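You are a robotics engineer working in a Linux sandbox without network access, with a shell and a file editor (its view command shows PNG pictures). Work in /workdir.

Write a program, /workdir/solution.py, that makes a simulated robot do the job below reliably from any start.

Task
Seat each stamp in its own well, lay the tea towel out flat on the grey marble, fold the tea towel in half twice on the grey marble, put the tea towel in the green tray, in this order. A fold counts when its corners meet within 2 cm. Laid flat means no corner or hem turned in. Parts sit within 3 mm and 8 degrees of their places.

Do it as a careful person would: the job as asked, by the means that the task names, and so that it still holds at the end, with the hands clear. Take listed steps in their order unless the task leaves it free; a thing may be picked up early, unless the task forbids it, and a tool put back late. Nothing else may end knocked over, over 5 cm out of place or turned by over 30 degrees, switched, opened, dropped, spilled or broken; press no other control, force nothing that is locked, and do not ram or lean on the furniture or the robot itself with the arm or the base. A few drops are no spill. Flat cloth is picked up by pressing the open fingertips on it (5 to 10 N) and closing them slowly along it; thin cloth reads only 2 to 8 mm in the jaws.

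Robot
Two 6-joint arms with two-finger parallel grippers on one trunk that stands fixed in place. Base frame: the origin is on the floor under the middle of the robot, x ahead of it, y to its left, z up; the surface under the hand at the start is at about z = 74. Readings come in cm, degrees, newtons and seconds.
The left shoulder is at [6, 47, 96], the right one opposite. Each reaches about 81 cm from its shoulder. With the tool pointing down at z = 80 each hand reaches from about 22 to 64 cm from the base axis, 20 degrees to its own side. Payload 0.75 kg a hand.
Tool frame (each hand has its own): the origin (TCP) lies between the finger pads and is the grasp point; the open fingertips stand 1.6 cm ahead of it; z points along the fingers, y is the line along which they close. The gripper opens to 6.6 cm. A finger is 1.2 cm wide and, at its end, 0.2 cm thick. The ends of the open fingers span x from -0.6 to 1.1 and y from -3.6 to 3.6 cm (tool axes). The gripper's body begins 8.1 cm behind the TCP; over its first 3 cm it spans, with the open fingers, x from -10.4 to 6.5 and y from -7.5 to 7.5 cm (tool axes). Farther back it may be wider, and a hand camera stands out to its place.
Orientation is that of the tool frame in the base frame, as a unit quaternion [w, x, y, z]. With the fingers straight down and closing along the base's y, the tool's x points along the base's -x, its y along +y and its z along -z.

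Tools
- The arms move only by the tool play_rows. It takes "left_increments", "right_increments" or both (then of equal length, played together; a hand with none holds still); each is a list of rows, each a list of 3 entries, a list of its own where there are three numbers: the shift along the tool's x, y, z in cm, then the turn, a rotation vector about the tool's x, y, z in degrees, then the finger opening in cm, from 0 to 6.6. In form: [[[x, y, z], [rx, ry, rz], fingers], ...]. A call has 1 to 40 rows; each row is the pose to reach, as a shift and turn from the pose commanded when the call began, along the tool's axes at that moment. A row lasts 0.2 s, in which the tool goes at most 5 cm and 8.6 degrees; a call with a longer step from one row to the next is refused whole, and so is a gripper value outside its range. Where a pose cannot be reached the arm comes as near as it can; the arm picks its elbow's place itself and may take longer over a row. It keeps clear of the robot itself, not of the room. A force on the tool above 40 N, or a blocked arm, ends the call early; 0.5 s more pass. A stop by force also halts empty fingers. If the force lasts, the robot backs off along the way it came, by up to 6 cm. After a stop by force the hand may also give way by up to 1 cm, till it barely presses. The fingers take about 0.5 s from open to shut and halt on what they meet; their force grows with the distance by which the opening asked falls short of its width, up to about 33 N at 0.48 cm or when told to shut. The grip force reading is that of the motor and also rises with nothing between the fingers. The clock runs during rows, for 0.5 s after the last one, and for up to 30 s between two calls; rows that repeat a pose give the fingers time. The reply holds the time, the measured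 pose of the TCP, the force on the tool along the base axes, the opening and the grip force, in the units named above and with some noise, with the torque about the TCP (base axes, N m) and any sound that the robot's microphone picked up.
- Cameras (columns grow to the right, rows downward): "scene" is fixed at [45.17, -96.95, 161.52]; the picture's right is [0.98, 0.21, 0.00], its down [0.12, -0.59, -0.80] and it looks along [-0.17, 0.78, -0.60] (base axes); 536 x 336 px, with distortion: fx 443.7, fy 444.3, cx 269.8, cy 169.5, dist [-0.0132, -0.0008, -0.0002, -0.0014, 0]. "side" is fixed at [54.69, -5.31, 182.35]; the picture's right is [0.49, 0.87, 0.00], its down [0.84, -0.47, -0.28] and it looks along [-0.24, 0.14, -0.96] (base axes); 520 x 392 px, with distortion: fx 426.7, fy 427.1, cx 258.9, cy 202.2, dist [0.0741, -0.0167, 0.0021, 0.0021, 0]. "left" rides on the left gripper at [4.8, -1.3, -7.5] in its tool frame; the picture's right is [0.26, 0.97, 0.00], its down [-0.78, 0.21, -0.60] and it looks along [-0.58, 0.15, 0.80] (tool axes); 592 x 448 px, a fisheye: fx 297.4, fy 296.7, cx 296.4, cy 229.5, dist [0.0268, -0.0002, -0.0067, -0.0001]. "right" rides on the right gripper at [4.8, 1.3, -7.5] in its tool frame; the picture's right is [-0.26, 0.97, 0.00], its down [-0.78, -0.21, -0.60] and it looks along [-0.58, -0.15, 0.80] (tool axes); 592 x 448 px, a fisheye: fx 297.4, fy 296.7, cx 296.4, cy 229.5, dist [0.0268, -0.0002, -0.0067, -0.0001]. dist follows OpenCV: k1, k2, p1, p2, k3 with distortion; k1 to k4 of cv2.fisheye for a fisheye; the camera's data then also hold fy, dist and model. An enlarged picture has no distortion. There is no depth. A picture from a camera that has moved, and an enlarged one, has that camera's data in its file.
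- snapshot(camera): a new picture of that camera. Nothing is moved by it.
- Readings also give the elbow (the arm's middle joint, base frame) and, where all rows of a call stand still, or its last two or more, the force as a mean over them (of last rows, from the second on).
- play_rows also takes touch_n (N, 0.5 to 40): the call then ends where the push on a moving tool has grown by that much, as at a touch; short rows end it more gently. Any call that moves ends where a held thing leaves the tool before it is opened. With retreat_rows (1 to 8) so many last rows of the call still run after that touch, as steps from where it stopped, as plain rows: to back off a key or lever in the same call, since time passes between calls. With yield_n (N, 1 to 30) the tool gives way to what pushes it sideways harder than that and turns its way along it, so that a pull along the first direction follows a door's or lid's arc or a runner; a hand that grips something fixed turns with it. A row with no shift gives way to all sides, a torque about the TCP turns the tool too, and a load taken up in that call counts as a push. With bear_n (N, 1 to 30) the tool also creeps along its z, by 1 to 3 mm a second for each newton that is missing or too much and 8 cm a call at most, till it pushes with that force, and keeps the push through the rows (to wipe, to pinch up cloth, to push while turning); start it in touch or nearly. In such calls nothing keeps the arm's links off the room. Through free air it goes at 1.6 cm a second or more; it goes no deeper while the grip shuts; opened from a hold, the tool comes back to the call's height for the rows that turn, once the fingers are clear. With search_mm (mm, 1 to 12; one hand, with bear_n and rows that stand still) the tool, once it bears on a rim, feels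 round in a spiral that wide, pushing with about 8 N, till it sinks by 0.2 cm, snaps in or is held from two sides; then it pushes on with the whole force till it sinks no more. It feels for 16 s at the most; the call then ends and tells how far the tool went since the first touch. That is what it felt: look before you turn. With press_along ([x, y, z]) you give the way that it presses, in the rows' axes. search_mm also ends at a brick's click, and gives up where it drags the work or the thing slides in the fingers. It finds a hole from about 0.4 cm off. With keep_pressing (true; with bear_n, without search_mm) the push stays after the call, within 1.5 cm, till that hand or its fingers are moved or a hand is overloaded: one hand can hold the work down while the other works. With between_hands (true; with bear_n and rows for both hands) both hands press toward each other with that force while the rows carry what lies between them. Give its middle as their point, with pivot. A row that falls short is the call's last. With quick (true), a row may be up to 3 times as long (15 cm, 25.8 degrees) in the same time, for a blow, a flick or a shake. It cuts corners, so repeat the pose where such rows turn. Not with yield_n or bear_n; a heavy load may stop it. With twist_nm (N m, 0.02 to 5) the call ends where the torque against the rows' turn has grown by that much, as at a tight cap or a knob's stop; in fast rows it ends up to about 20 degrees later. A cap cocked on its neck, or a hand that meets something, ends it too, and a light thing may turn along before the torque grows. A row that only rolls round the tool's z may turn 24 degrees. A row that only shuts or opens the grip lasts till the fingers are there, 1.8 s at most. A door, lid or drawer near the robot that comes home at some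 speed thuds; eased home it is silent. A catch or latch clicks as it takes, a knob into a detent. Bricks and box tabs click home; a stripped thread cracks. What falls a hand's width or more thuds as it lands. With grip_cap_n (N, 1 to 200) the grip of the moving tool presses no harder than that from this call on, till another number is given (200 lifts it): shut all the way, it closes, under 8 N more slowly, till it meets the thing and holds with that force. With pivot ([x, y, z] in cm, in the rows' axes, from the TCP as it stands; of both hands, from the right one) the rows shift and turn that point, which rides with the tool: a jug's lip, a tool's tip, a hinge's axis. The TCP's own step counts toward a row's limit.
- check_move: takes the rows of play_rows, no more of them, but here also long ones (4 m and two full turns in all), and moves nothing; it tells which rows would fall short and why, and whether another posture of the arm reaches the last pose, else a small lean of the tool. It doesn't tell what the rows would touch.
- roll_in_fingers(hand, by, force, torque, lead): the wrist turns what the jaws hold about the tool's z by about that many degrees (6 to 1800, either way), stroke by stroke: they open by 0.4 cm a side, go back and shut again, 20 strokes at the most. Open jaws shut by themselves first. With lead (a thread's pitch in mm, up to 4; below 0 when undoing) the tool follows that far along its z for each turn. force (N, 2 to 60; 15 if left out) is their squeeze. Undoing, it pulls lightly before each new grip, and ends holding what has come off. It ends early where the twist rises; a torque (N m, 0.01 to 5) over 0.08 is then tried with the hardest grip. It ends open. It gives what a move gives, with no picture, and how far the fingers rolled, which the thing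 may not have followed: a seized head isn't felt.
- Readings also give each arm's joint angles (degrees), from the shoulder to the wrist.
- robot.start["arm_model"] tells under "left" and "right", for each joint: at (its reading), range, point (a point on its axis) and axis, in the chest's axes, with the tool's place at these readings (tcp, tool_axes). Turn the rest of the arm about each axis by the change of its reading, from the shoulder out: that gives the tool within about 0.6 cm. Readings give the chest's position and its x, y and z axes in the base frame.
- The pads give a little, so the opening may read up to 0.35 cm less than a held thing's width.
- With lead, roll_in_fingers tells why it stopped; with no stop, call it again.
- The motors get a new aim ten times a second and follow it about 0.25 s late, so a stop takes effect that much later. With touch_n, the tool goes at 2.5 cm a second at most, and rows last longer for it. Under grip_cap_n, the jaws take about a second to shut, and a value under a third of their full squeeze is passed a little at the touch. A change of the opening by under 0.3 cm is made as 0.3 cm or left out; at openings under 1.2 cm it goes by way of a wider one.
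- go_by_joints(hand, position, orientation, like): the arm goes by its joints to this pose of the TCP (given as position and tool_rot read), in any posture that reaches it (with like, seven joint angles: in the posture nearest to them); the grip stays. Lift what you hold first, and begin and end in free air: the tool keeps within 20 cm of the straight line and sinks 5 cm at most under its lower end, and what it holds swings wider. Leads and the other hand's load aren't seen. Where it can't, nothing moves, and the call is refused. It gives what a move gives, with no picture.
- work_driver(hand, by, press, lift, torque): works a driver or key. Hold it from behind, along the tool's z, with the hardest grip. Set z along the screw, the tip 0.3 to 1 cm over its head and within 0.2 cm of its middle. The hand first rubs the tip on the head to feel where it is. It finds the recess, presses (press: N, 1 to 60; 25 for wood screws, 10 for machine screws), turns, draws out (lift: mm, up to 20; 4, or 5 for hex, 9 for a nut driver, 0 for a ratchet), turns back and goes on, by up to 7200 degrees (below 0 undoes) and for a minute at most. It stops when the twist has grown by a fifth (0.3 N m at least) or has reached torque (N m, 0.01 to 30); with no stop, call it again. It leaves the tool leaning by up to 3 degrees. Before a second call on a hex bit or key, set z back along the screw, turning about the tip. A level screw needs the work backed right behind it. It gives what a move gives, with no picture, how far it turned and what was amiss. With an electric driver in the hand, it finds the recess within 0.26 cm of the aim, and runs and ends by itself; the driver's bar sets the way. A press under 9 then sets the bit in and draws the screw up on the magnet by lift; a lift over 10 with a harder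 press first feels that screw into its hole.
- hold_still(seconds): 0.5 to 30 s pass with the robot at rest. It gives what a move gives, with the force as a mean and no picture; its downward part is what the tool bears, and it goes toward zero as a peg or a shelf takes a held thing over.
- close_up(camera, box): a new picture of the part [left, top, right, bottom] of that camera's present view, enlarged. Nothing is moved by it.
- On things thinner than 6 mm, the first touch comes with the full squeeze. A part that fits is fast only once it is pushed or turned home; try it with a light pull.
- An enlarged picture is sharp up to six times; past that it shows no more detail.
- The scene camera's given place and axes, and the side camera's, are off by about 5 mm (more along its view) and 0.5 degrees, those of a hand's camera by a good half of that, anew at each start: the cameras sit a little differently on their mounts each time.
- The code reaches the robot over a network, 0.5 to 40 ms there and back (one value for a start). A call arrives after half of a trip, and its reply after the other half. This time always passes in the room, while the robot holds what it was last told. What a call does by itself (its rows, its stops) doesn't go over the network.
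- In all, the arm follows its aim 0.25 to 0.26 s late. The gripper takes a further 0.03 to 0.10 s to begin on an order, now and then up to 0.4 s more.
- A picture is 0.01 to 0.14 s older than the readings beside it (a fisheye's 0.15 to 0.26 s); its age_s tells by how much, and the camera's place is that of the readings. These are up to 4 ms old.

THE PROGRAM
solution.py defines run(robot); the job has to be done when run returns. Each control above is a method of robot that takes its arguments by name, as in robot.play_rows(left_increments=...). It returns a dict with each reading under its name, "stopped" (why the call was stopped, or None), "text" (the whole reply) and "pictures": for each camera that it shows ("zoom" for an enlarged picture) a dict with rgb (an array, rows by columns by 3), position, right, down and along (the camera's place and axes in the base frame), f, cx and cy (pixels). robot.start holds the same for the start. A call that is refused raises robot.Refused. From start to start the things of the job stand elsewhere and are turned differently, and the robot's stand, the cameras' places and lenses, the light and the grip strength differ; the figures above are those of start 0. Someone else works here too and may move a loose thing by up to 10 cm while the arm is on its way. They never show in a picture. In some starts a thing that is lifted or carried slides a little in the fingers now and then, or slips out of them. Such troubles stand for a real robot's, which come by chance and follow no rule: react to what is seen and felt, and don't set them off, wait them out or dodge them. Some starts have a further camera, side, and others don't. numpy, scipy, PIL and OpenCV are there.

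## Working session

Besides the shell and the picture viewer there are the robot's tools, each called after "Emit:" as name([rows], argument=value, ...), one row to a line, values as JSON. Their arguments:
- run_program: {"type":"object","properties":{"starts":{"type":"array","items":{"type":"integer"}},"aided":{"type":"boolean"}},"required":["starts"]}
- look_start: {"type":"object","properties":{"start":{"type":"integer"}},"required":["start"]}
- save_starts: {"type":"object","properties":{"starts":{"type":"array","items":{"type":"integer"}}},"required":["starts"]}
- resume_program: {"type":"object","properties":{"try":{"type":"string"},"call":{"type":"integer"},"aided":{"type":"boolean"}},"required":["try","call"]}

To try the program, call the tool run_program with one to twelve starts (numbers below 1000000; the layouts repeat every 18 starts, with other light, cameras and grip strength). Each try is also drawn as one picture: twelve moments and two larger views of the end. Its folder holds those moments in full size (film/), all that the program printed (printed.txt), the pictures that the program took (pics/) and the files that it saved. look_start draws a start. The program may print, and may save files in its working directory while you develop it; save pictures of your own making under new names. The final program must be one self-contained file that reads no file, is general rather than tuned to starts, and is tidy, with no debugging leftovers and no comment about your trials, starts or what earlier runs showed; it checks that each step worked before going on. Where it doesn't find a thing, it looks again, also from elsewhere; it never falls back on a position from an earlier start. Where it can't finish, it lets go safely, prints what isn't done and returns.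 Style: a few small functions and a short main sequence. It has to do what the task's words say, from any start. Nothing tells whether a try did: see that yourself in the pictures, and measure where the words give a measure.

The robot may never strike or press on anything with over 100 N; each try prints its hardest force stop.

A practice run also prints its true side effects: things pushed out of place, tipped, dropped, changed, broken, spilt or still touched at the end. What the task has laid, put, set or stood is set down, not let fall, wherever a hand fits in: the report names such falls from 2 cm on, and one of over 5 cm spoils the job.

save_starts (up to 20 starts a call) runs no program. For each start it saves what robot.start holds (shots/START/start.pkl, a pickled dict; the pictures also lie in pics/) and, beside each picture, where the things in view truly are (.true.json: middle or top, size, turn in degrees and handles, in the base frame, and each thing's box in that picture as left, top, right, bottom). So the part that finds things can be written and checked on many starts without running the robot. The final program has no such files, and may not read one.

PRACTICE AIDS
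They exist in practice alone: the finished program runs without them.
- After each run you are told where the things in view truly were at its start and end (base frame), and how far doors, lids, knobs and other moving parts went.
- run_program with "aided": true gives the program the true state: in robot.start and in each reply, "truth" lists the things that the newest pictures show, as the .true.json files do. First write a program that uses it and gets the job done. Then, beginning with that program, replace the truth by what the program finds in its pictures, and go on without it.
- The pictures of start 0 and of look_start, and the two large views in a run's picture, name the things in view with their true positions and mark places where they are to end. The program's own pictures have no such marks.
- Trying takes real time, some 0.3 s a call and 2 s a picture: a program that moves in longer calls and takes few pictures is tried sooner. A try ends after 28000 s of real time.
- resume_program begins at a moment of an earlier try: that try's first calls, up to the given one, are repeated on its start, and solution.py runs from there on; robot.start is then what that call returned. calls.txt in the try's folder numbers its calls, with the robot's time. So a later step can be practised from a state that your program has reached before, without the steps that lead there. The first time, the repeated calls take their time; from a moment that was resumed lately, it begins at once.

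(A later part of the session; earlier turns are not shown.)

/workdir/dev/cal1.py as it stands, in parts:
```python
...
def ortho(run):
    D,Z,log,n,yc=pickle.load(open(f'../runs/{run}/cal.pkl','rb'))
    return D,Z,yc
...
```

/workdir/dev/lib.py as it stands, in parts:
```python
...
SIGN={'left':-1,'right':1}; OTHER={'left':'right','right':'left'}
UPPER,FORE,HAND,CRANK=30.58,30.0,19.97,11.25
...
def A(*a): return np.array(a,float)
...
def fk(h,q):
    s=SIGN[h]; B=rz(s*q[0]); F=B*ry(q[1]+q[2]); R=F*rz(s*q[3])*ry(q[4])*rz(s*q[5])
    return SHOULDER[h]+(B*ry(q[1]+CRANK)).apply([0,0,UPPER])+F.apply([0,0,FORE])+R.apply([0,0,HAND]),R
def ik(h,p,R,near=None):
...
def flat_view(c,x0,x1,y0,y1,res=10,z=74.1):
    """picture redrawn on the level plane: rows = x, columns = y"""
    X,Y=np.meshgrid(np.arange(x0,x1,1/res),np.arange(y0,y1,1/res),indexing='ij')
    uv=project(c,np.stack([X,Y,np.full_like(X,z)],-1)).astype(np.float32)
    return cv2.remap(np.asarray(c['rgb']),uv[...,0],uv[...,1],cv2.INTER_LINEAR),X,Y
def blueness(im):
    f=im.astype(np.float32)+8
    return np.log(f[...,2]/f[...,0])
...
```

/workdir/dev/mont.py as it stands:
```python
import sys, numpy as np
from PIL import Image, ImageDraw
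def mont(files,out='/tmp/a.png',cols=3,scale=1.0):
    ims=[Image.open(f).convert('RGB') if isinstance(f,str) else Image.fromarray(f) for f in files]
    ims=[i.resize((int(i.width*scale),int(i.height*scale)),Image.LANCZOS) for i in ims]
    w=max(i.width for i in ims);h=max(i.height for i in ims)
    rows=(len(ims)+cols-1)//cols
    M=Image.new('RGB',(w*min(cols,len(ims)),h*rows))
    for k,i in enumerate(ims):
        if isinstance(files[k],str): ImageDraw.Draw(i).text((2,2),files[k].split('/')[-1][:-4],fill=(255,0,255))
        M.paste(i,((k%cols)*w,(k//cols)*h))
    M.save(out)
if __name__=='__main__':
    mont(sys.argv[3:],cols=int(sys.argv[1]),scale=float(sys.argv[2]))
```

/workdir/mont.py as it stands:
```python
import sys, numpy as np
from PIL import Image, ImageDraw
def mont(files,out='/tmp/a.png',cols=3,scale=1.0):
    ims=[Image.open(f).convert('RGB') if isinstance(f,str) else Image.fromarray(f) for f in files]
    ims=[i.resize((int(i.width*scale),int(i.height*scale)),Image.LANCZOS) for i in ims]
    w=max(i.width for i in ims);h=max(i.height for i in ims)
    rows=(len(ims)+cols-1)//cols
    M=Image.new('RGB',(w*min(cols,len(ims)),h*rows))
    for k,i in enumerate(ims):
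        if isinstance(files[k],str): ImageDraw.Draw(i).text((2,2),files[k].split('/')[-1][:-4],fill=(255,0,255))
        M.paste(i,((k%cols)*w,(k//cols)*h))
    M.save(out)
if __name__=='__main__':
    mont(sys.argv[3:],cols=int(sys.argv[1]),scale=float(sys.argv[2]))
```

View /workdir/start0/pics/000_side.png

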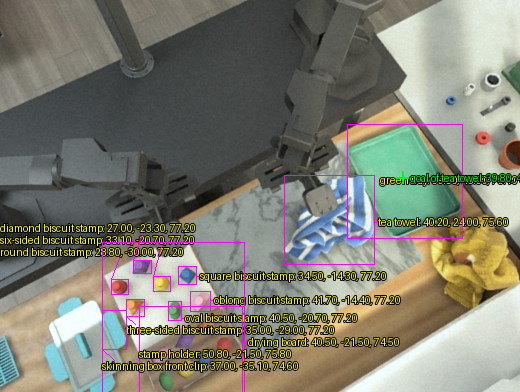

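```bash
cd /workdir
python3 - <<'E'
import json,glob
f=sorted(glob.glob('shots/3/pics/*side.true.json'))[0]
d=json.load(open(f))
print(type(d))
for t in (d if isinstance(d,list) else d['things']): print(json.dumps(t)[:420])
E
cd dev; python3 - <<'E'
from cal1 import *
from mont import mont
D,Z,yc=ortho('016_start4')
out=[]
for z in (Z[0],Z[4]):
    print(z['rgb'].shape,z['f'])
    out.append(z['rgb'])
for h,cmd,pose,q,r,c in D[30:]:
    print(pose[0],q.round())
mont(out,cols=2)
E
```

```text
<class 'dict'>
{"name": "round biscuit stamp", "centre": [28.0, -28.7, 77.2], "size": [3.5, 3.5, 4.4], "yaw": -90.0, "tilt": 0, "foot_top_z": [75.0, 79.4], "box": [391, 201, 406, 215]}
{"name": "square biscuit stamp", "centre": [34.3, -12.0, 77.2], "size": [3.1, 3.1, 4.4], "yaw": 57.0, "tilt": 0, "foot_top_z": [75.0, 79.4], "box": [328, 170, 344, 186]}
{"name": "six-sided biscuit stamp", "centre": [28.0, -21.5, 77.2], "size": [3.9, 3.4, 4.4], "yaw": -75.0, "tilt": 0, "foot_top_z": [75.0, 79.4], "box": [363, 197, 378, 212]}
{"name": "oval biscuit stamp", "centre": [34.5, -21.5, 77.2], "size": [2.7, 4.3, 4.4], "yaw": -40.0, "tilt": 0, "foot_top_z": [75.0, 79.4], "box": [364, 174, 380, 188]}
{"name": "three-sided biscuit stamp", "centre": [40.1, -30.8, 77.2], "size": [4.3, 3.8, 4.4], "yaw": -94.0, "tilt": 0, "foot_top_z": [75.0, 79.4], "box": [399, 157, 417, 173]}
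{"name": "diamond biscuit stamp", "centre": [28.0, -14.3, 77.2], "size": [5.2, 3.4, 4.4], "yaw": -120.0, "tilt": 0, "foot_top_z": [75.0, 79.4], "box": [334, 196, 351, 208]}
{"name": "oblong biscuit stamp", "centre": [39.5, -20.4, 77.2], "size": [4.2, 2.4, 4.4], "yaw": -88.0, "tilt": 0, "foot_top_z": [75.0, 79.4], "box": [360, 155, 378, 168]}
{"name": "tea towel", "centre": [39.1, 15.1, 76.0], "corners": [[32.9, 28.4, 74.1], [34.8, 6.5, 74.7], [46.7, 5.0, 75.3], [45.8, 20.7, 75.6]], "top_z": 82.6, "own_corners": [[41.6, 1.1, 74.1], [45.0, 14.7, 74.1], [32.0, 25.9, 74.1], [31.2, 15.6, 74.1]], "lies_open": 0.21, "box": [186, 133, 290, 180]}
{"name": "grey marble", "top": [41.0, 15.0, 74.0], "size": [50.0, 38.0], "yaw": -90.0}
{"name": "towel tray", "top": [39.0, 49.5, 74.4], "size": [19.1, 25.6], "yaw": -90.0}
{"name": "drying board", "centre": [40.5, -21.5, 74.5], "size": [22.0, 33.0, 1.0], "yaw": -90.0, "tilt": 0, "foot_top_z": [74.0, 75.0], "box": [327, 99, 415, 225]}
{"name": "stamp holder", "centre": [50.8, -21.5, 75.8], "size": [20.8, 11.6, 1.7], "yaw": -90.0, "tilt": 0, "foot_top_z": [75.0, 76.7], "box": [336, 97, 411, 148]}
{"name": "skinning box front clip", "centre": [37.0, -35.1, 74.6], "handles": [[37.0, -34.1, 74.6]], "moves": "turns", "axis": [-1.0, 0.0, 0.0], "pivot": [37.0, -36.2, 74.6], "now": 0.0, "shut_open": [0.0, 90.0], "box": [417, 162, 429, 195]}
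{"name": "skinning box lid", "centre": [37.0, -42.5, 75.7], "size": [17.9, 11.9, 3.4], "yaw": -180.0, "tilt": 0, "foot_top_z": [74.0, 77.4], "box": [427, 153, 474, 216]}
{"name": "skinning box left clip", "centre": [47.3, -42.5, 74.6], "handles": [[48.4, -42.5, 74.6]], "moves": "turns", "axis": [0.0, 1.0, 0.0], "pivot": [46.3, -42.5, 74.6], "now": 0.0, "shut_open": [0.0, 90.0]}
{"name": "skinning box right clip", "centre": [26.7, -42.5, 74.6], "handles": [[25.6, -42.5, 74.6]], "moves": "turns", "axis": [0.0, -1.0, 0.0], "pivot": [27.8, -42.5, 74.6], "now": 0.0, "shut_open": [0.0, 90.0], "box": [439, 213, 461, 226]}
(392, 520, 3) 2613.2
(392, 520, 3) 2446.0
[ 31.26 -13.44  85.87] [53. 22. 99.  0. 60. -0.]
[ 35.99 -16.87  84.9 ] [ 44.  12. 123.   4.  18. -54.]
[ 48.24 -18.73  90.03] [34. 35. 69.  0. 77. 96.]
[ 32.46 -10.41  89.61] [ 54.  17. 101.  -1.  51.   3.]
[ 39.34 -13.53  97.37] [45. 24. 72. -0. 84. 16.]
[53.68 -5.49 83.65] [41. 54. 47. -0. 61. 79.]
[29.09 -0.33 94.45] [64. 37. 56.  0. 89.  0.]
[ 32.4  -15.37  92.44] [ 50.   4. 114.  -0.  42. -11.]
[ 46.31 -16.11  90.23] [ 37.  35.  69.   0.  77. -89.]
[ 46.76 -23.42  84.05] [30. 29. 92.  0. 55. -4.]
[29.66 -5.54 85.05] [60. 32. 84.  0. 65. 86.]
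[37.18 -6.1  95.57] [53. 25. 76.  0. 67. 46.]
[35.25 -8.95 92.64] [52. 27. 77.  0. 76.  0.]
[33.45 -2.79 86.84] [ 58.  27.  92.   0.  40. -82.]
[38.99 -5.68 91.7 ] [51. 39. 59.  0. 83. 92.]
[28.27 -0.19 94.96] [65. 17. 93. -1. 43.  2.]
[ 46.78 -12.38  94.36] [40. 40. 52.  0. 89. 59.]
[ 45.   -11.96  85.25] [ 42.  26.  99.   2.  26. -96.]
[ 45.95 -16.14  85.74] [38. 37. 74.  0. 70. -0.]
[39.08  3.47 87.73] [57. 35. 80.  1. 31. 39.]
[ 34.35 -13.87  91.43] [49. 21. 90.  0. 71. 20.]
[ 48.33 -11.71  89.72] [40. 35. 71.  0. 62. -1.]
[ 43.72 -18.6   87.17] [37. 30. 83.  0. 69. 16.]
[ 29.57 -11.46  85.64] [ 57.  12. 120.  -3.  24.  -6.]
[ 39.54 -15.    98.79] [44. 22. 74.  0. 85. -0.]
[56.05 -1.34 94.22] [ 42.  49.  42.  -1.  55. -44.]
[36.68 -1.49 83.52] [56. 49. 56. -0. 77. 67.]
[ 44.85 -11.38  98.13] [42. 19. 83. -0. 54.  1.]
[32.03 -1.07 94.32] [60. 38. 55.  0. 88. 16.]
[33.68 -2.88 83.72] [58. 35. 82.  0. 54. 36.]
```

View /tmp/a.png

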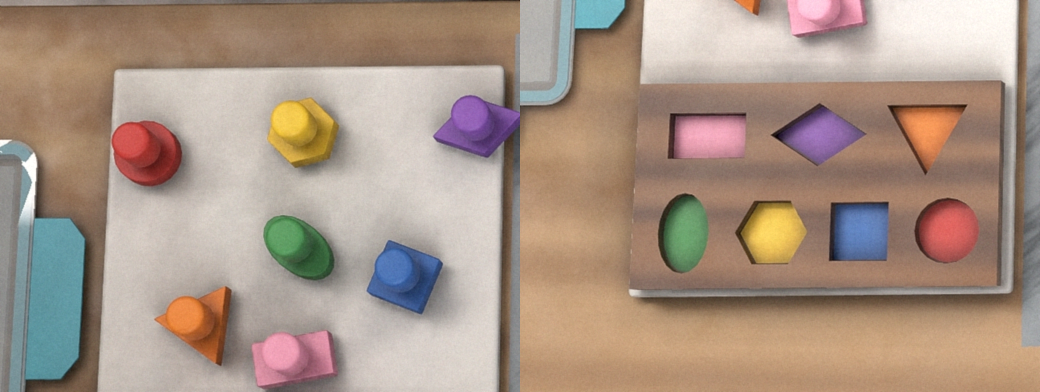

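```bash
cd /workdir/dev; python3 - <<'E'
from cal1 import *
from mont import mont
import json,glob
out=[]
for s in range(18):
    st=pickle.load(open(f'../shots/{s}/start.pkl','rb'))
    d=json.load(open(glob.glob(f'../shots/{s}/pics/*side.true.json')[0]))
    T={t['name']:t for t in d['things']}
    if s==0: print([k for k in d], st.keys())
    hc=T['stamp holder']['centre']
    print(s,hc,T['stamp holder']['yaw'],st.get('chest position'),st['left_position'],st['right_position'], st['pictures']['scene']['position'])
    im,X,Y=flat_view(st['pictures']['side'],22,59,hc[1]-13,hc[1]+13,8,76.7)
    out.append(im)
mont(out,cols=6)
E
```

```text
['time_s', 'things'] dict_keys(['stopped', 'text', 'time', 'left_position', 'left_tool_rot', 'left_force', 'left_torque', 'left_finger_gap', 'left_grasp_force', 'left_joint angles', 'left_elbow', 'right_position', 'right_tool_rot', 'right_force', 'right_torque', 'right_finger_gap', 'right_grasp_force', 'right_joint angles', 'right_elbow', 'chest position', 'chest axes', 'pictures', 'arm_model'])
0 [50.8, -21.5, 75.8] -90.0 [-0.02, 0.0, 95.99] [32.2, 14.77, 102.36] [27.24, -9.94, 106.77] [ 45.17 -96.95 161.52]
1 [50.8, -11.5, 75.8] -90.0 [-0.01, -0.0, 96.02] [33.7, 24.85, 108.15] [35.02, -5.38, 100.07] [ 74.42  95.53 138.79]
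2 [50.8, -11.5, 75.8] -90.0 [0.01, -0.0, 95.99] [41.14, 38.48, 108.86] [34.91, -5.54, 96.18] [ 63.67 -44.24 158.35]
3 [50.8, -21.5, 75.8] -90.0 [0.01, 0.0, 95.97] [33.38, 11.85, 101.56] [37.47, -18.64, 100.36] [ 71.19  53.72 165.34]
4 [50.8, -21.5, 75.8] -90.0 [-0.0, -0.0, 96.01] [33.4, 11.91, 101.37] [33.56, -11.25, 103.56] [ 56.68 -87.26 169.64]
5 [50.8, -21.5, 75.8] -90.0 [0.0, -0.02, 95.99] [36.99, 19.48, 101.88] [33.86, -10.34, 100.61] [ 48.27 -55.17 153.17]
6 [50.8, -21.5, 75.8] -90.0 [0.0, -0.01, 95.99] [31.31, 16.53, 105.25] [27.77, -8.37, 106.85] [ 75.65  52.19 167.  ]
7 [50.8, -21.5, 75.8] -90.0 [-0.01, -0.01, 96.0] [38.21, 16.95, 99.29] [26.98, -10.73, 107.66] [ 72.51 -27.42 165.93]
8 [50.8, -31.5, 75.8] -90.0 [0.0, 0.0, 96.0] [34.62, 7.39, 96.17] [48.23, -33.98, 98.5] [ 59.5   49.16 162.98]
9 [50.8, -21.5, 75.8] -90.0 [0.0, 0.01, 96.01] [32.62, 13.88, 104.76] [32.96, -13.04, 100.4] [ 70.79  71.55 155.28]
10 [50.8, -21.5, 75.8] -90.0 [-0.02, -0.0, 96.01] [27.07, 10.43, 108.06] [32.69, -13.63, 100.34] [ 36.8   94.22 141.48]
11 [50.8, -21.5, 75.8] -90.0 [-0.01, -0.01, 96.01] [40.6, 24.18, 100.8] [38.02, -17.33, 100.03] [-29.35 -38.03 144.62]
12 [50.8, -21.5, 75.8] -90.0 [0.0, 0.0, 96.01] [32.24, 14.68, 102.1] [33.51, -11.43, 103.56] [ 76.9   81.8  135.35]
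13 [50.8, -21.5, 75.8] -90.0 [-0.02, 0.01, 96.0] [36.19, 20.91, 102.1] [27.63, -8.56, 107.37] [ 64.48  84.59 144.89]
14 [50.8, -21.5, 75.8] -90.0 [0.01, -0.0, 95.99] [35.07, 22.71, 103.49] [33.46, -11.54, 100.02] [ 76.56  83.78 139.64]
15 [50.8, -21.5, 75.8] -90.0 [-0.01, -0.01, 96.0] [36.97, 19.6, 102.3] [33.35, -11.79, 101.75] [ 54.96 -39.01 162.71]
16 [50.8, -21.5, 75.8] -90.0 [-0.02, -0.0, 96.01] [32.33, 14.36, 99.49] [32.63, -13.73, 99.61] [ 70.38  77.77 147.2 ]
17 [50.8, -21.5, 75.8] -90.0 [0.01, 0.0, 95.99] [37.15, 19.22, 98.61] [28.32, -6.32, 107.18] [ 52.13 -58.77 150.2 ]
```

View /tmp/a.png

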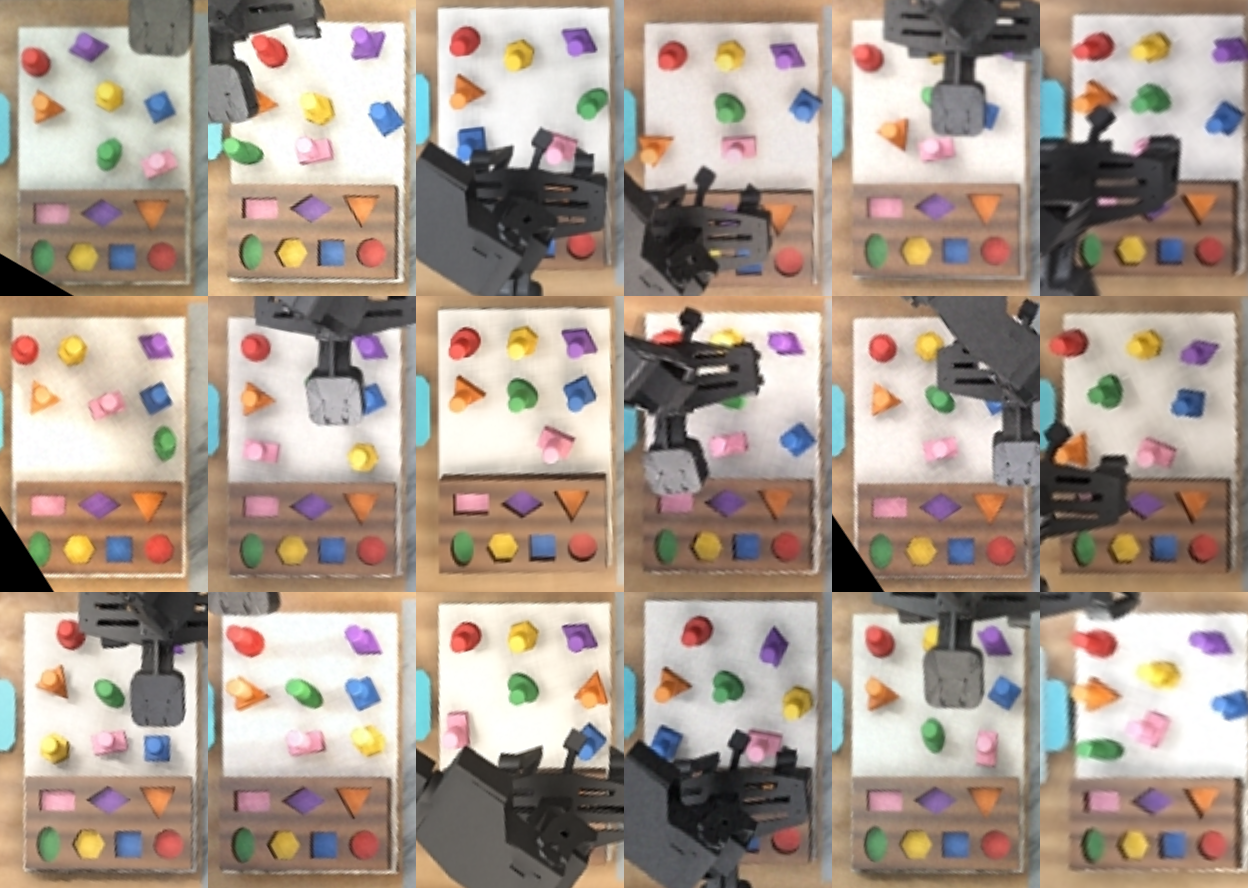

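```bash
cd /workdir/dev; cat > fr1.py <<'E'
from cal1 import *
for run in('016_start3','016_start4'):
    D,Z,log,n,yc=pickle.load(open(f'../runs/{run}/cal.pkl','rb'))
    for hh in SIGN:
        prev=None; R=[]
        for h,cp,cq,mp,mq,q,cut,k in log:
            if h!=hh: continue
            qm=ik(h,mp,Rot.from_quat(mq),q); qc=ik(h,cp,Rot.from_quat(cq),q)
            if prev is not None and not cut: R.append((qm,qm-qc,qm-prev,k==['jump']))
            prev=qm
        q=np.array([r[0] for r in R]); off=np.array([r[1] for r in R]); d=np.array([r[2] for r in R]); J=np.array([r[3] for r in R])
        # horizontal levers
        e=30.58*np.sin(np.radians(q[:,1]+CRANK)); f=30*np.sin(np.radians(q[:,1]+q[:,2])); t=20*np.sin(np.radians(q[:,1]+q[:,2]+q[:,4]))
        print(run,hh,len(R))
        for j in range(6):
            s=''
            for sg in(1,-1):
                m=(d[:,j]*sg>0.3)
                if m.sum()>2:
                    s+=f' | dir{sg:+d} n{m.sum()} mean {off[m,j].mean():.2f} sd {off[m,j].std():.2f}'
                    if j in(1,2,4):
                        X=np.c_[np.ones(len(q)),e,f,t][m]; c=np.linalg.lstsq(X,off[m,j],rcond=None)[0]; s+=f' coef {(c*[1,30,30,20]).round(2)} res {(X@c-off[m,j]).std():.2f}'
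            print('  j',j,s)
E
python3 fr1.py
```

```text
016_start3 left 46
  j 0  | dir+1 n24 mean -0.20 sd 0.08 | dir-1 n19 mean 0.18 sd 0.07
  j 1  | dir+1 n15 mean 0.30 sd 0.19 coef [ 0.31  0.66 -0.5   0.05] res 0.17 | dir-1 n22 mean 2.32 sd 0.44 coef [0.3  1.63 1.32 0.27] res 0.08
  j 2  | dir+1 n20 mean -0.24 sd 0.15 coef [ 0.29 -0.06 -0.53 -0.06] res 0.15 | dir-1 n22 mean 0.87 sd 0.28 coef [-0.17 -0.06  1.1   0.14] res 0.28
  j 3  | dir+1 n8 mean -0.04 sd 0.27 | dir-1 n6 mean 0.13 sd 0.15
  j 4  | dir+1 n22 mean -0.18 sd 0.26 coef [ 1.05  0.17 -1.4   0.2 ] res 0.25 | dir-1 n21 mean 0.35 sd 0.20 coef [-0.34 -0.14  0.7   0.3 ] res 0.18
  j 5  | dir+1 n22 mean -0.33 sd 0.17 | dir-1 n19 mean 0.23 sd 0.27
016_start3 right 119
  j 0  | dir+1 n23 mean -0.18 sd 0.08 | dir-1 n32 mean 0.19 sd 0.06
  j 1  | dir+1 n32 mean 0.33 sd 0.13 coef [ 0.59  0.71 -0.85  0.05] res 0.11 | dir-1 n31 mean 2.43 sd 0.38 coef [0.96 1.67 0.5  0.09] res 0.08
  j 2  | dir+1 n48 mean -0.14 sd 0.20 coef [-1.72 -0.08  1.75  0.46] res 0.16 | dir-1 n42 mean 0.73 sd 0.23 coef [-0.46 -0.17  1.4   0.33] res 0.21
  j 3  | dir+1 n13 mean -0.09 sd 0.27 | dir-1 n12 mean -0.05 sd 0.26
  j 4  | dir+1 n40 mean -0.14 sd 0.22 coef [ 0.91  0.35 -1.38  0.28] res 0.20 | dir-1 n48 mean 0.34 sd 0.21 coef [ 1.44 -0.04 -1.15 -0.26] res 0.19
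  j 5  | dir+1 n28 mean -0.19 sd 0.18 | dir-1 n29 mean 0.24 sd 0.24
016_start4 left 46
  j 0  | dir+1 n24 mean -0.19 sd 0.08 | dir-1 n19 mean 0.19 sd 0.06
  j 1  | dir+1 n15 mean 0.30 sd 0.21 coef [-1.49  1.    1.12  0.03] res 0.12 | dir-1 n22 mean 2.27 sd 0.45 coef [0.06 1.65 1.48 0.4 ] res 0.08
  j 2  | dir+1 n21 mean -0.17 sd 0.19 coef [-0.04 -0.29  0.06 -0.19] res 0.18 | dir-1 n22 mean 0.83 sd 0.23 coef [ 1.02 -0.14 -0.13  0.11] res 0.23
  j 3  | dir+1 n9 mean -0.11 sd 0.09 | dir-1 n9 mean 0.04 sd 0.26
  j 4  | dir+1 n22 mean -0.18 sd 0.22 coef [-1.11  0.2   0.78  0.72] res 0.17 | dir-1 n22 mean 0.40 sd 0.26 coef [ 0.7   0.32 -0.79  0.69] res 0.23
  j 5  | dir+1 n23 mean -0.33 sd 0.16 | dir-1 n20 mean 0.34 sd 0.25
016_start4 right 119
  j 0  | dir+1 n23 mean -0.17 sd 0.07 | dir-1 n30 mean 0.18 sd 0.08
  j 1  | dir+1 n29 mean 0.31 sd 0.15 coef [-0.09  0.85 -0.24  0.06] res 0.13 | dir-1 n32 mean 2.49 sd 0.40 coef [0.29 1.73 1.19 0.41] res 0.09
  j 2  | dir+1 n46 mean -0.21 sd 0.16 coef [ 0.33 -0.08 -0.5  -0.27] res 0.15 | dir-1 n41 mean 0.91 sd 0.21 coef [ 0.58 -0.88  1.08 -0.15] res 0.19
  j 3  | dir+1 n10 mean -0.01 sd 0.17 | dir-1 n11 mean 0.10 sd 0.29
  j 4  | dir+1 n41 mean -0.26 sd 0.17 coef [ 0.28  0.2  -0.74  0.32] res 0.16 | dir-1 n42 mean 0.33 sd 0.23 coef [-0.59  0.21  0.73  0.66] res 0.18
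  j 5  | dir+1 n27 mean -0.27 sd 0.16 | dir-1 n29 mean 0.24 sd 0.29
```

```bash
cd /workdir/dev; cat > cal4.py <<'E'
from cal1 import *
import itertools,time
gt=pickle.load(open('gt.pkl','rb'))
RES=8
def features(c):
    p=c['position']; im,X,Y=flat_view(c,p[0]-30,p[0]+30,p[1]-30,p[1]+30,RES,74)
    g=np.log(cv2.cvtColor(im,cv2.COLOR_RGB2GRAY).astype(np.float32)+10)
    d=np.clip(128+700*(cv2.GaussianBlur(g,(0,0),1.0)-cv2.GaussianBlur(g,(0,0),10)),0,255).astype(np.uint8)
    ok=(im.min(-1)>45)&(np.abs(blueness(im))<0.6)&(np.hypot(X-p[0],Y-p[1])<1.7*(p[2]-74))&(X>20)
    ok=cv2.erode(ok.astype(np.uint8),np.ones((13,13)))
    s=cv2.SIFT_create(1500,contrastThreshold=0.015)
    k=s.detect(d,ok)
    k=list({kk.pt:kk for kk in k}.values())
    for kk in k: kk.angle=0
    k,des=s.compute(d,k)
    P=np.array([[X[0,0]+kk.pt[1]/RES,Y[0,0]+kk.pt[0]/RES,74] for kk in k])
    return P,des,d
def match(a,b):
    D=((a[1]**2).sum(1)[:,None]+(b[1]**2).sum(1)-2*a[1]@b[1].T)
    D[np.linalg.norm(a[0][:,None]-b[0],axis=2)>6]=1e9
    j=D.argmin(1); S=np.partition(D,1,axis=1)
    ok=(S[:,0]<0.55*S[:,1])&(S[:,1]<1e9)&(D.argmin(0)[j]==np.arange(len(j)))
    return np.nonzero(ok)[0],j[ok]
def corrected(h,pose,q,c,x):
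    p0,R0=fk(h,q); p1,R1=fk(h,q+x[:6]); Q=R1*Rot.from_rotvec(np.radians(x[9:12]))*R0.inv()
    return p1+(R1*R0.inv()).apply(c['position']-p0)+R1.apply(x[6:9]),Q
def solve(V):
    F=[features(v[5]) for v in V]; M=[]
    for i,j in itertools.combinations(range(len(V)),2):
        a,b=match(F[i],F[j])
        if len(a)>=5: M.append((i,j,F[i][0][a]-V[i][5]['position'],F[j][0][b]-V[j][5]['position']))
    sig=np.tile([1.5,1,1,4,2,4,.3,.3,.3,.3,.3,.3],2)
    def f(x):
        C=[corrected(v[0],v[2],v[3],v[5],x[:12] if v[0]=='left' else x[12:]) for v in V]
        def hit(i,d):
            o,Q=C[i]; d=Q.apply(d); return o[:2]+d[:,:2]*((74-o[2])/d[:,2])[:,None]
        return np.concatenate([(hit(i,a)-hit(j,b)).ravel() for i,j,a,b in M]+[0.05*x/sig])
    x=np.zeros(24)
    for sc in(1,.3,.08): x=least_squares(f,x,loss='cauchy',f_scale=sc,max_nfev=15).x
    e=np.hypot(*f(x)[:-24].reshape(-1,2).T)
    return x,len(e),(e<.25).sum(),np.median(e)
if __name__=='__main__':
  rng=np.random.default_rng(0)
  for run in gt:
    D,Z,yc=ortho(run)
    for n in(5,5,5,7,7):
        V=[D[i] for i in np.r_[rng.choice(30,n,False),30+rng.choice(30,n,False)]]
        t=time.time(); x,N,ni,me=solve(V)
        print(run,n,N,ni,round(me,3),round(time.time()-t,1),'\n',x.reshape(2,12))
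        for k,h in enumerate(SIGN):
            E=[]
            for d in gt[run]:
                if d[0]!=h: continue
                c={'position':d[2][0]+d[2][1].apply(A(4.8,1.3*SIGN[h],-7.5))}
                o,Q=corrected(h,d[2],d[3],c,x[12*k:12*k+12])
                E.append(np.r_[o-d[4]-d[5].apply(A(4.8,1.3*SIGN[h],-7.5)),np.degrees((Q*d[2][1]*d[5].inv()).as_rotvec())])
            print('    ',h,'median err',np.median(E,0),'mad',np.median(np.abs(E-np.median(E,0)),0))
E
python3 cal4.py
```

```text
016_start3 5 1634 1325 0.077 2.1 
 [[-0.03 -0.25  0.38 -1.04  1.05 -1.86 -0.12 -0.08 -0.09 -0.35  0.06  0.04]
 [-0.95 -0.24  0.08  3.87 -0.17 -3.25 -0.23  0.08  0.36 -0.16 -0.07 -0.15]]
     left median err [-0.24  0.6   0.04 -0.06  0.1   0.27] mad [0.08 0.07 0.04 0.1  0.12 0.04]
     right median err [-0.17  0.48  0.05 -0.04 -0.1   0.3 ] mad [0.05 0.05 0.03 0.07 0.04 0.03]
016_start3 5 1453 1085 0.108 2.2 
 [[ 0.06 -0.02  0.09 -1.1   1.27 -1.97 -0.16 -0.03 -0.14 -0.25 -0.07  0.02]
 [-0.94 -0.07  0.21  3.84 -0.56 -3.36 -0.3  -0.01  0.2  -0.4   0.11 -0.02]]
     left median err [-0.16  0.5   0.07  0.    0.19  0.09] mad [0.07 0.1  0.03 0.12 0.14 0.05]
     right median err [-0.06  0.45 -0.    0.03  0.05  0.28] mad [0.03 0.03 0.05 0.13 0.08 0.04]
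016_start3 5 2181 1841 0.078 1.8 
 [[-0.04  0.25 -0.03 -1.2   1.06 -1.86 -0.05 -0.11 -0.36 -0.32 -0.11  0.1 ]
 [-1.07 -0.29  0.25  3.94 -0.39 -3.39 -0.25 -0.01  0.34 -0.33 -0.06 -0.08]]
     left median err [-0.13  0.54  0.1   0.05  0.04  0.18] mad [0.06 0.1  0.04 0.08 0.14 0.05]
     right median err [-0.06  0.36  0.04  0.17 -0.03  0.24] mad [0.03 0.04 0.03 0.11 0.07 0.03]
016_start3 7 3394 2683 0.086 3.2 
 [[ 0.02 -0.15  0.07 -1.08  1.36 -2.12 -0.13 -0.07 -0.03 -0.31  0.   -0.14]
 [-0.99 -0.32  0.3   3.96 -0.31 -3.29 -0.23  0.05  0.31 -0.18 -0.05 -0.14]]
     left median err [-0.19  0.54  0.07  0.02  0.14  0.15] mad [0.06 0.08 0.04 0.1  0.09 0.05]
     right median err [-0.19  0.4   0.07  0.02 -0.06  0.26] mad [0.03 0.05 0.03 0.08 0.06 0.04]
016_start3 7 3099 2456 0.083 3.2 
 [[-0.02  0.1   0.12 -1.1   1.15 -1.92 -0.05 -0.05 -0.24 -0.33 -0.08  0.01]
 [-0.88  0.02 -0.16  3.91 -0.17 -3.29 -0.26  0.12  0.3  -0.11 -0.03  0.03]]
     left median err [-0.18  0.57  0.04  0.05  0.19  0.22] mad [0.08 0.08 0.03 0.1  0.13 0.05]
     right median err [-0.18  0.6   0.03 -0.07 -0.06  0.21] mad [0.05 0.05 0.04 0.06 0.06 0.03]
016_start4 5 1814 1539 0.064 1.8 
 [[ 0.08  0.17 -0.24  0.41 -0.22 -4.69 -0.39 -0.03  0.17  0.21 -0.02  0.05]
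 [ 1.17  0.1   0.09 -3.98 -0.09  2.88 -0.   -0.06 -0.3  -0.17 -0.44  0.05]]
     left median err [ 0.26  0.06  0.08 -0.06  0.07 -0.32] mad [0.08 0.07 0.03 0.08 0.14 0.03]
     right median err [ 0.09 -0.09  0.01  0.13  0.03 -0.21] mad [0.04 0.04 0.05 0.07 0.08 0.04]
016_start4 5 1844 1589 0.051 1.9 
 [[-0.02  0.35 -0.53  0.34 -0.19 -4.92 -0.44 -0.02  0.11  0.27  0.08 -0.01]
 [ 1.05  0.16 -0.05 -4.17 -0.11  2.93  0.01 -0.03 -0.34 -0.17 -0.29  0.05]]
     left median err [ 0.44  0.08  0.12 -0.05  0.04 -0.39] mad [0.08 0.09 0.05 0.13 0.13 0.03]
     right median err [ 0.2  -0.1   0.06  0.02 -0.11 -0.33] mad [0.05 0.06 0.05 0.07 0.14 0.05]
016_start4 5 1475 1285 0.063 1.8 
 [[-0.02  0.21 -0.4   0.4  -0.14 -4.48 -0.43 -0.08  0.18  0.12  0.05  0.28]
 [ 1.05  0.07 -0.06 -4.    0.05  2.77 -0.02 -0.07 -0.24 -0.26 -0.37  0.04]]
     left median err [ 0.36  0.07  0.11 -0.02  0.02 -0.24] mad [0.06 0.06 0.04 0.13 0.14 0.03]
     right median err [ 0.2  -0.12  0.06  0.16  0.04 -0.21] mad [0.05 0.07 0.05 0.07 0.1  0.04]
016_start4 7 4510 3753 0.065 2.9 
 [[ 0.03  0.09 -0.19  0.39 -0.17 -4.61 -0.41 -0.05  0.16  0.17 -0.01  0.13]
 [ 1.17  0.07  0.11 -4.05 -0.2   2.82 -0.01 -0.11 -0.3  -0.37 -0.36  0.1 ]]
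     left median err [ 0.28  0.09  0.12 -0.01  0.06 -0.26] mad [0.07 0.06 0.03 0.11 0.13 0.03]
     right median err [ 0.15 -0.11  0.03  0.26  0.07 -0.16] mad [0.04 0.06 0.05 0.07 0.08 0.04]
016_start4 7 4160 3483 0.07 3.5 
 [[ 0.02  0.14 -0.29  0.35 -0.21 -4.99 -0.43 -0.11  0.25  0.13 -0.02 -0.26]
 [ 1.09  0.27 -0.22 -4.    0.05 -8.95 -0.36  0.9  -0.33 -0.13 -0.42 11.85]]
     left median err [ 0.32  0.05  0.04 -0.   -0.05 -0.25] mad [0.05 0.07 0.03 0.14 0.15 0.03]
     right median err [ 0.2  -0.05  0.06  0.09 -0.   -0.25] mad [0.04 0.07 0.06 0.08 0.13 0.04]
```

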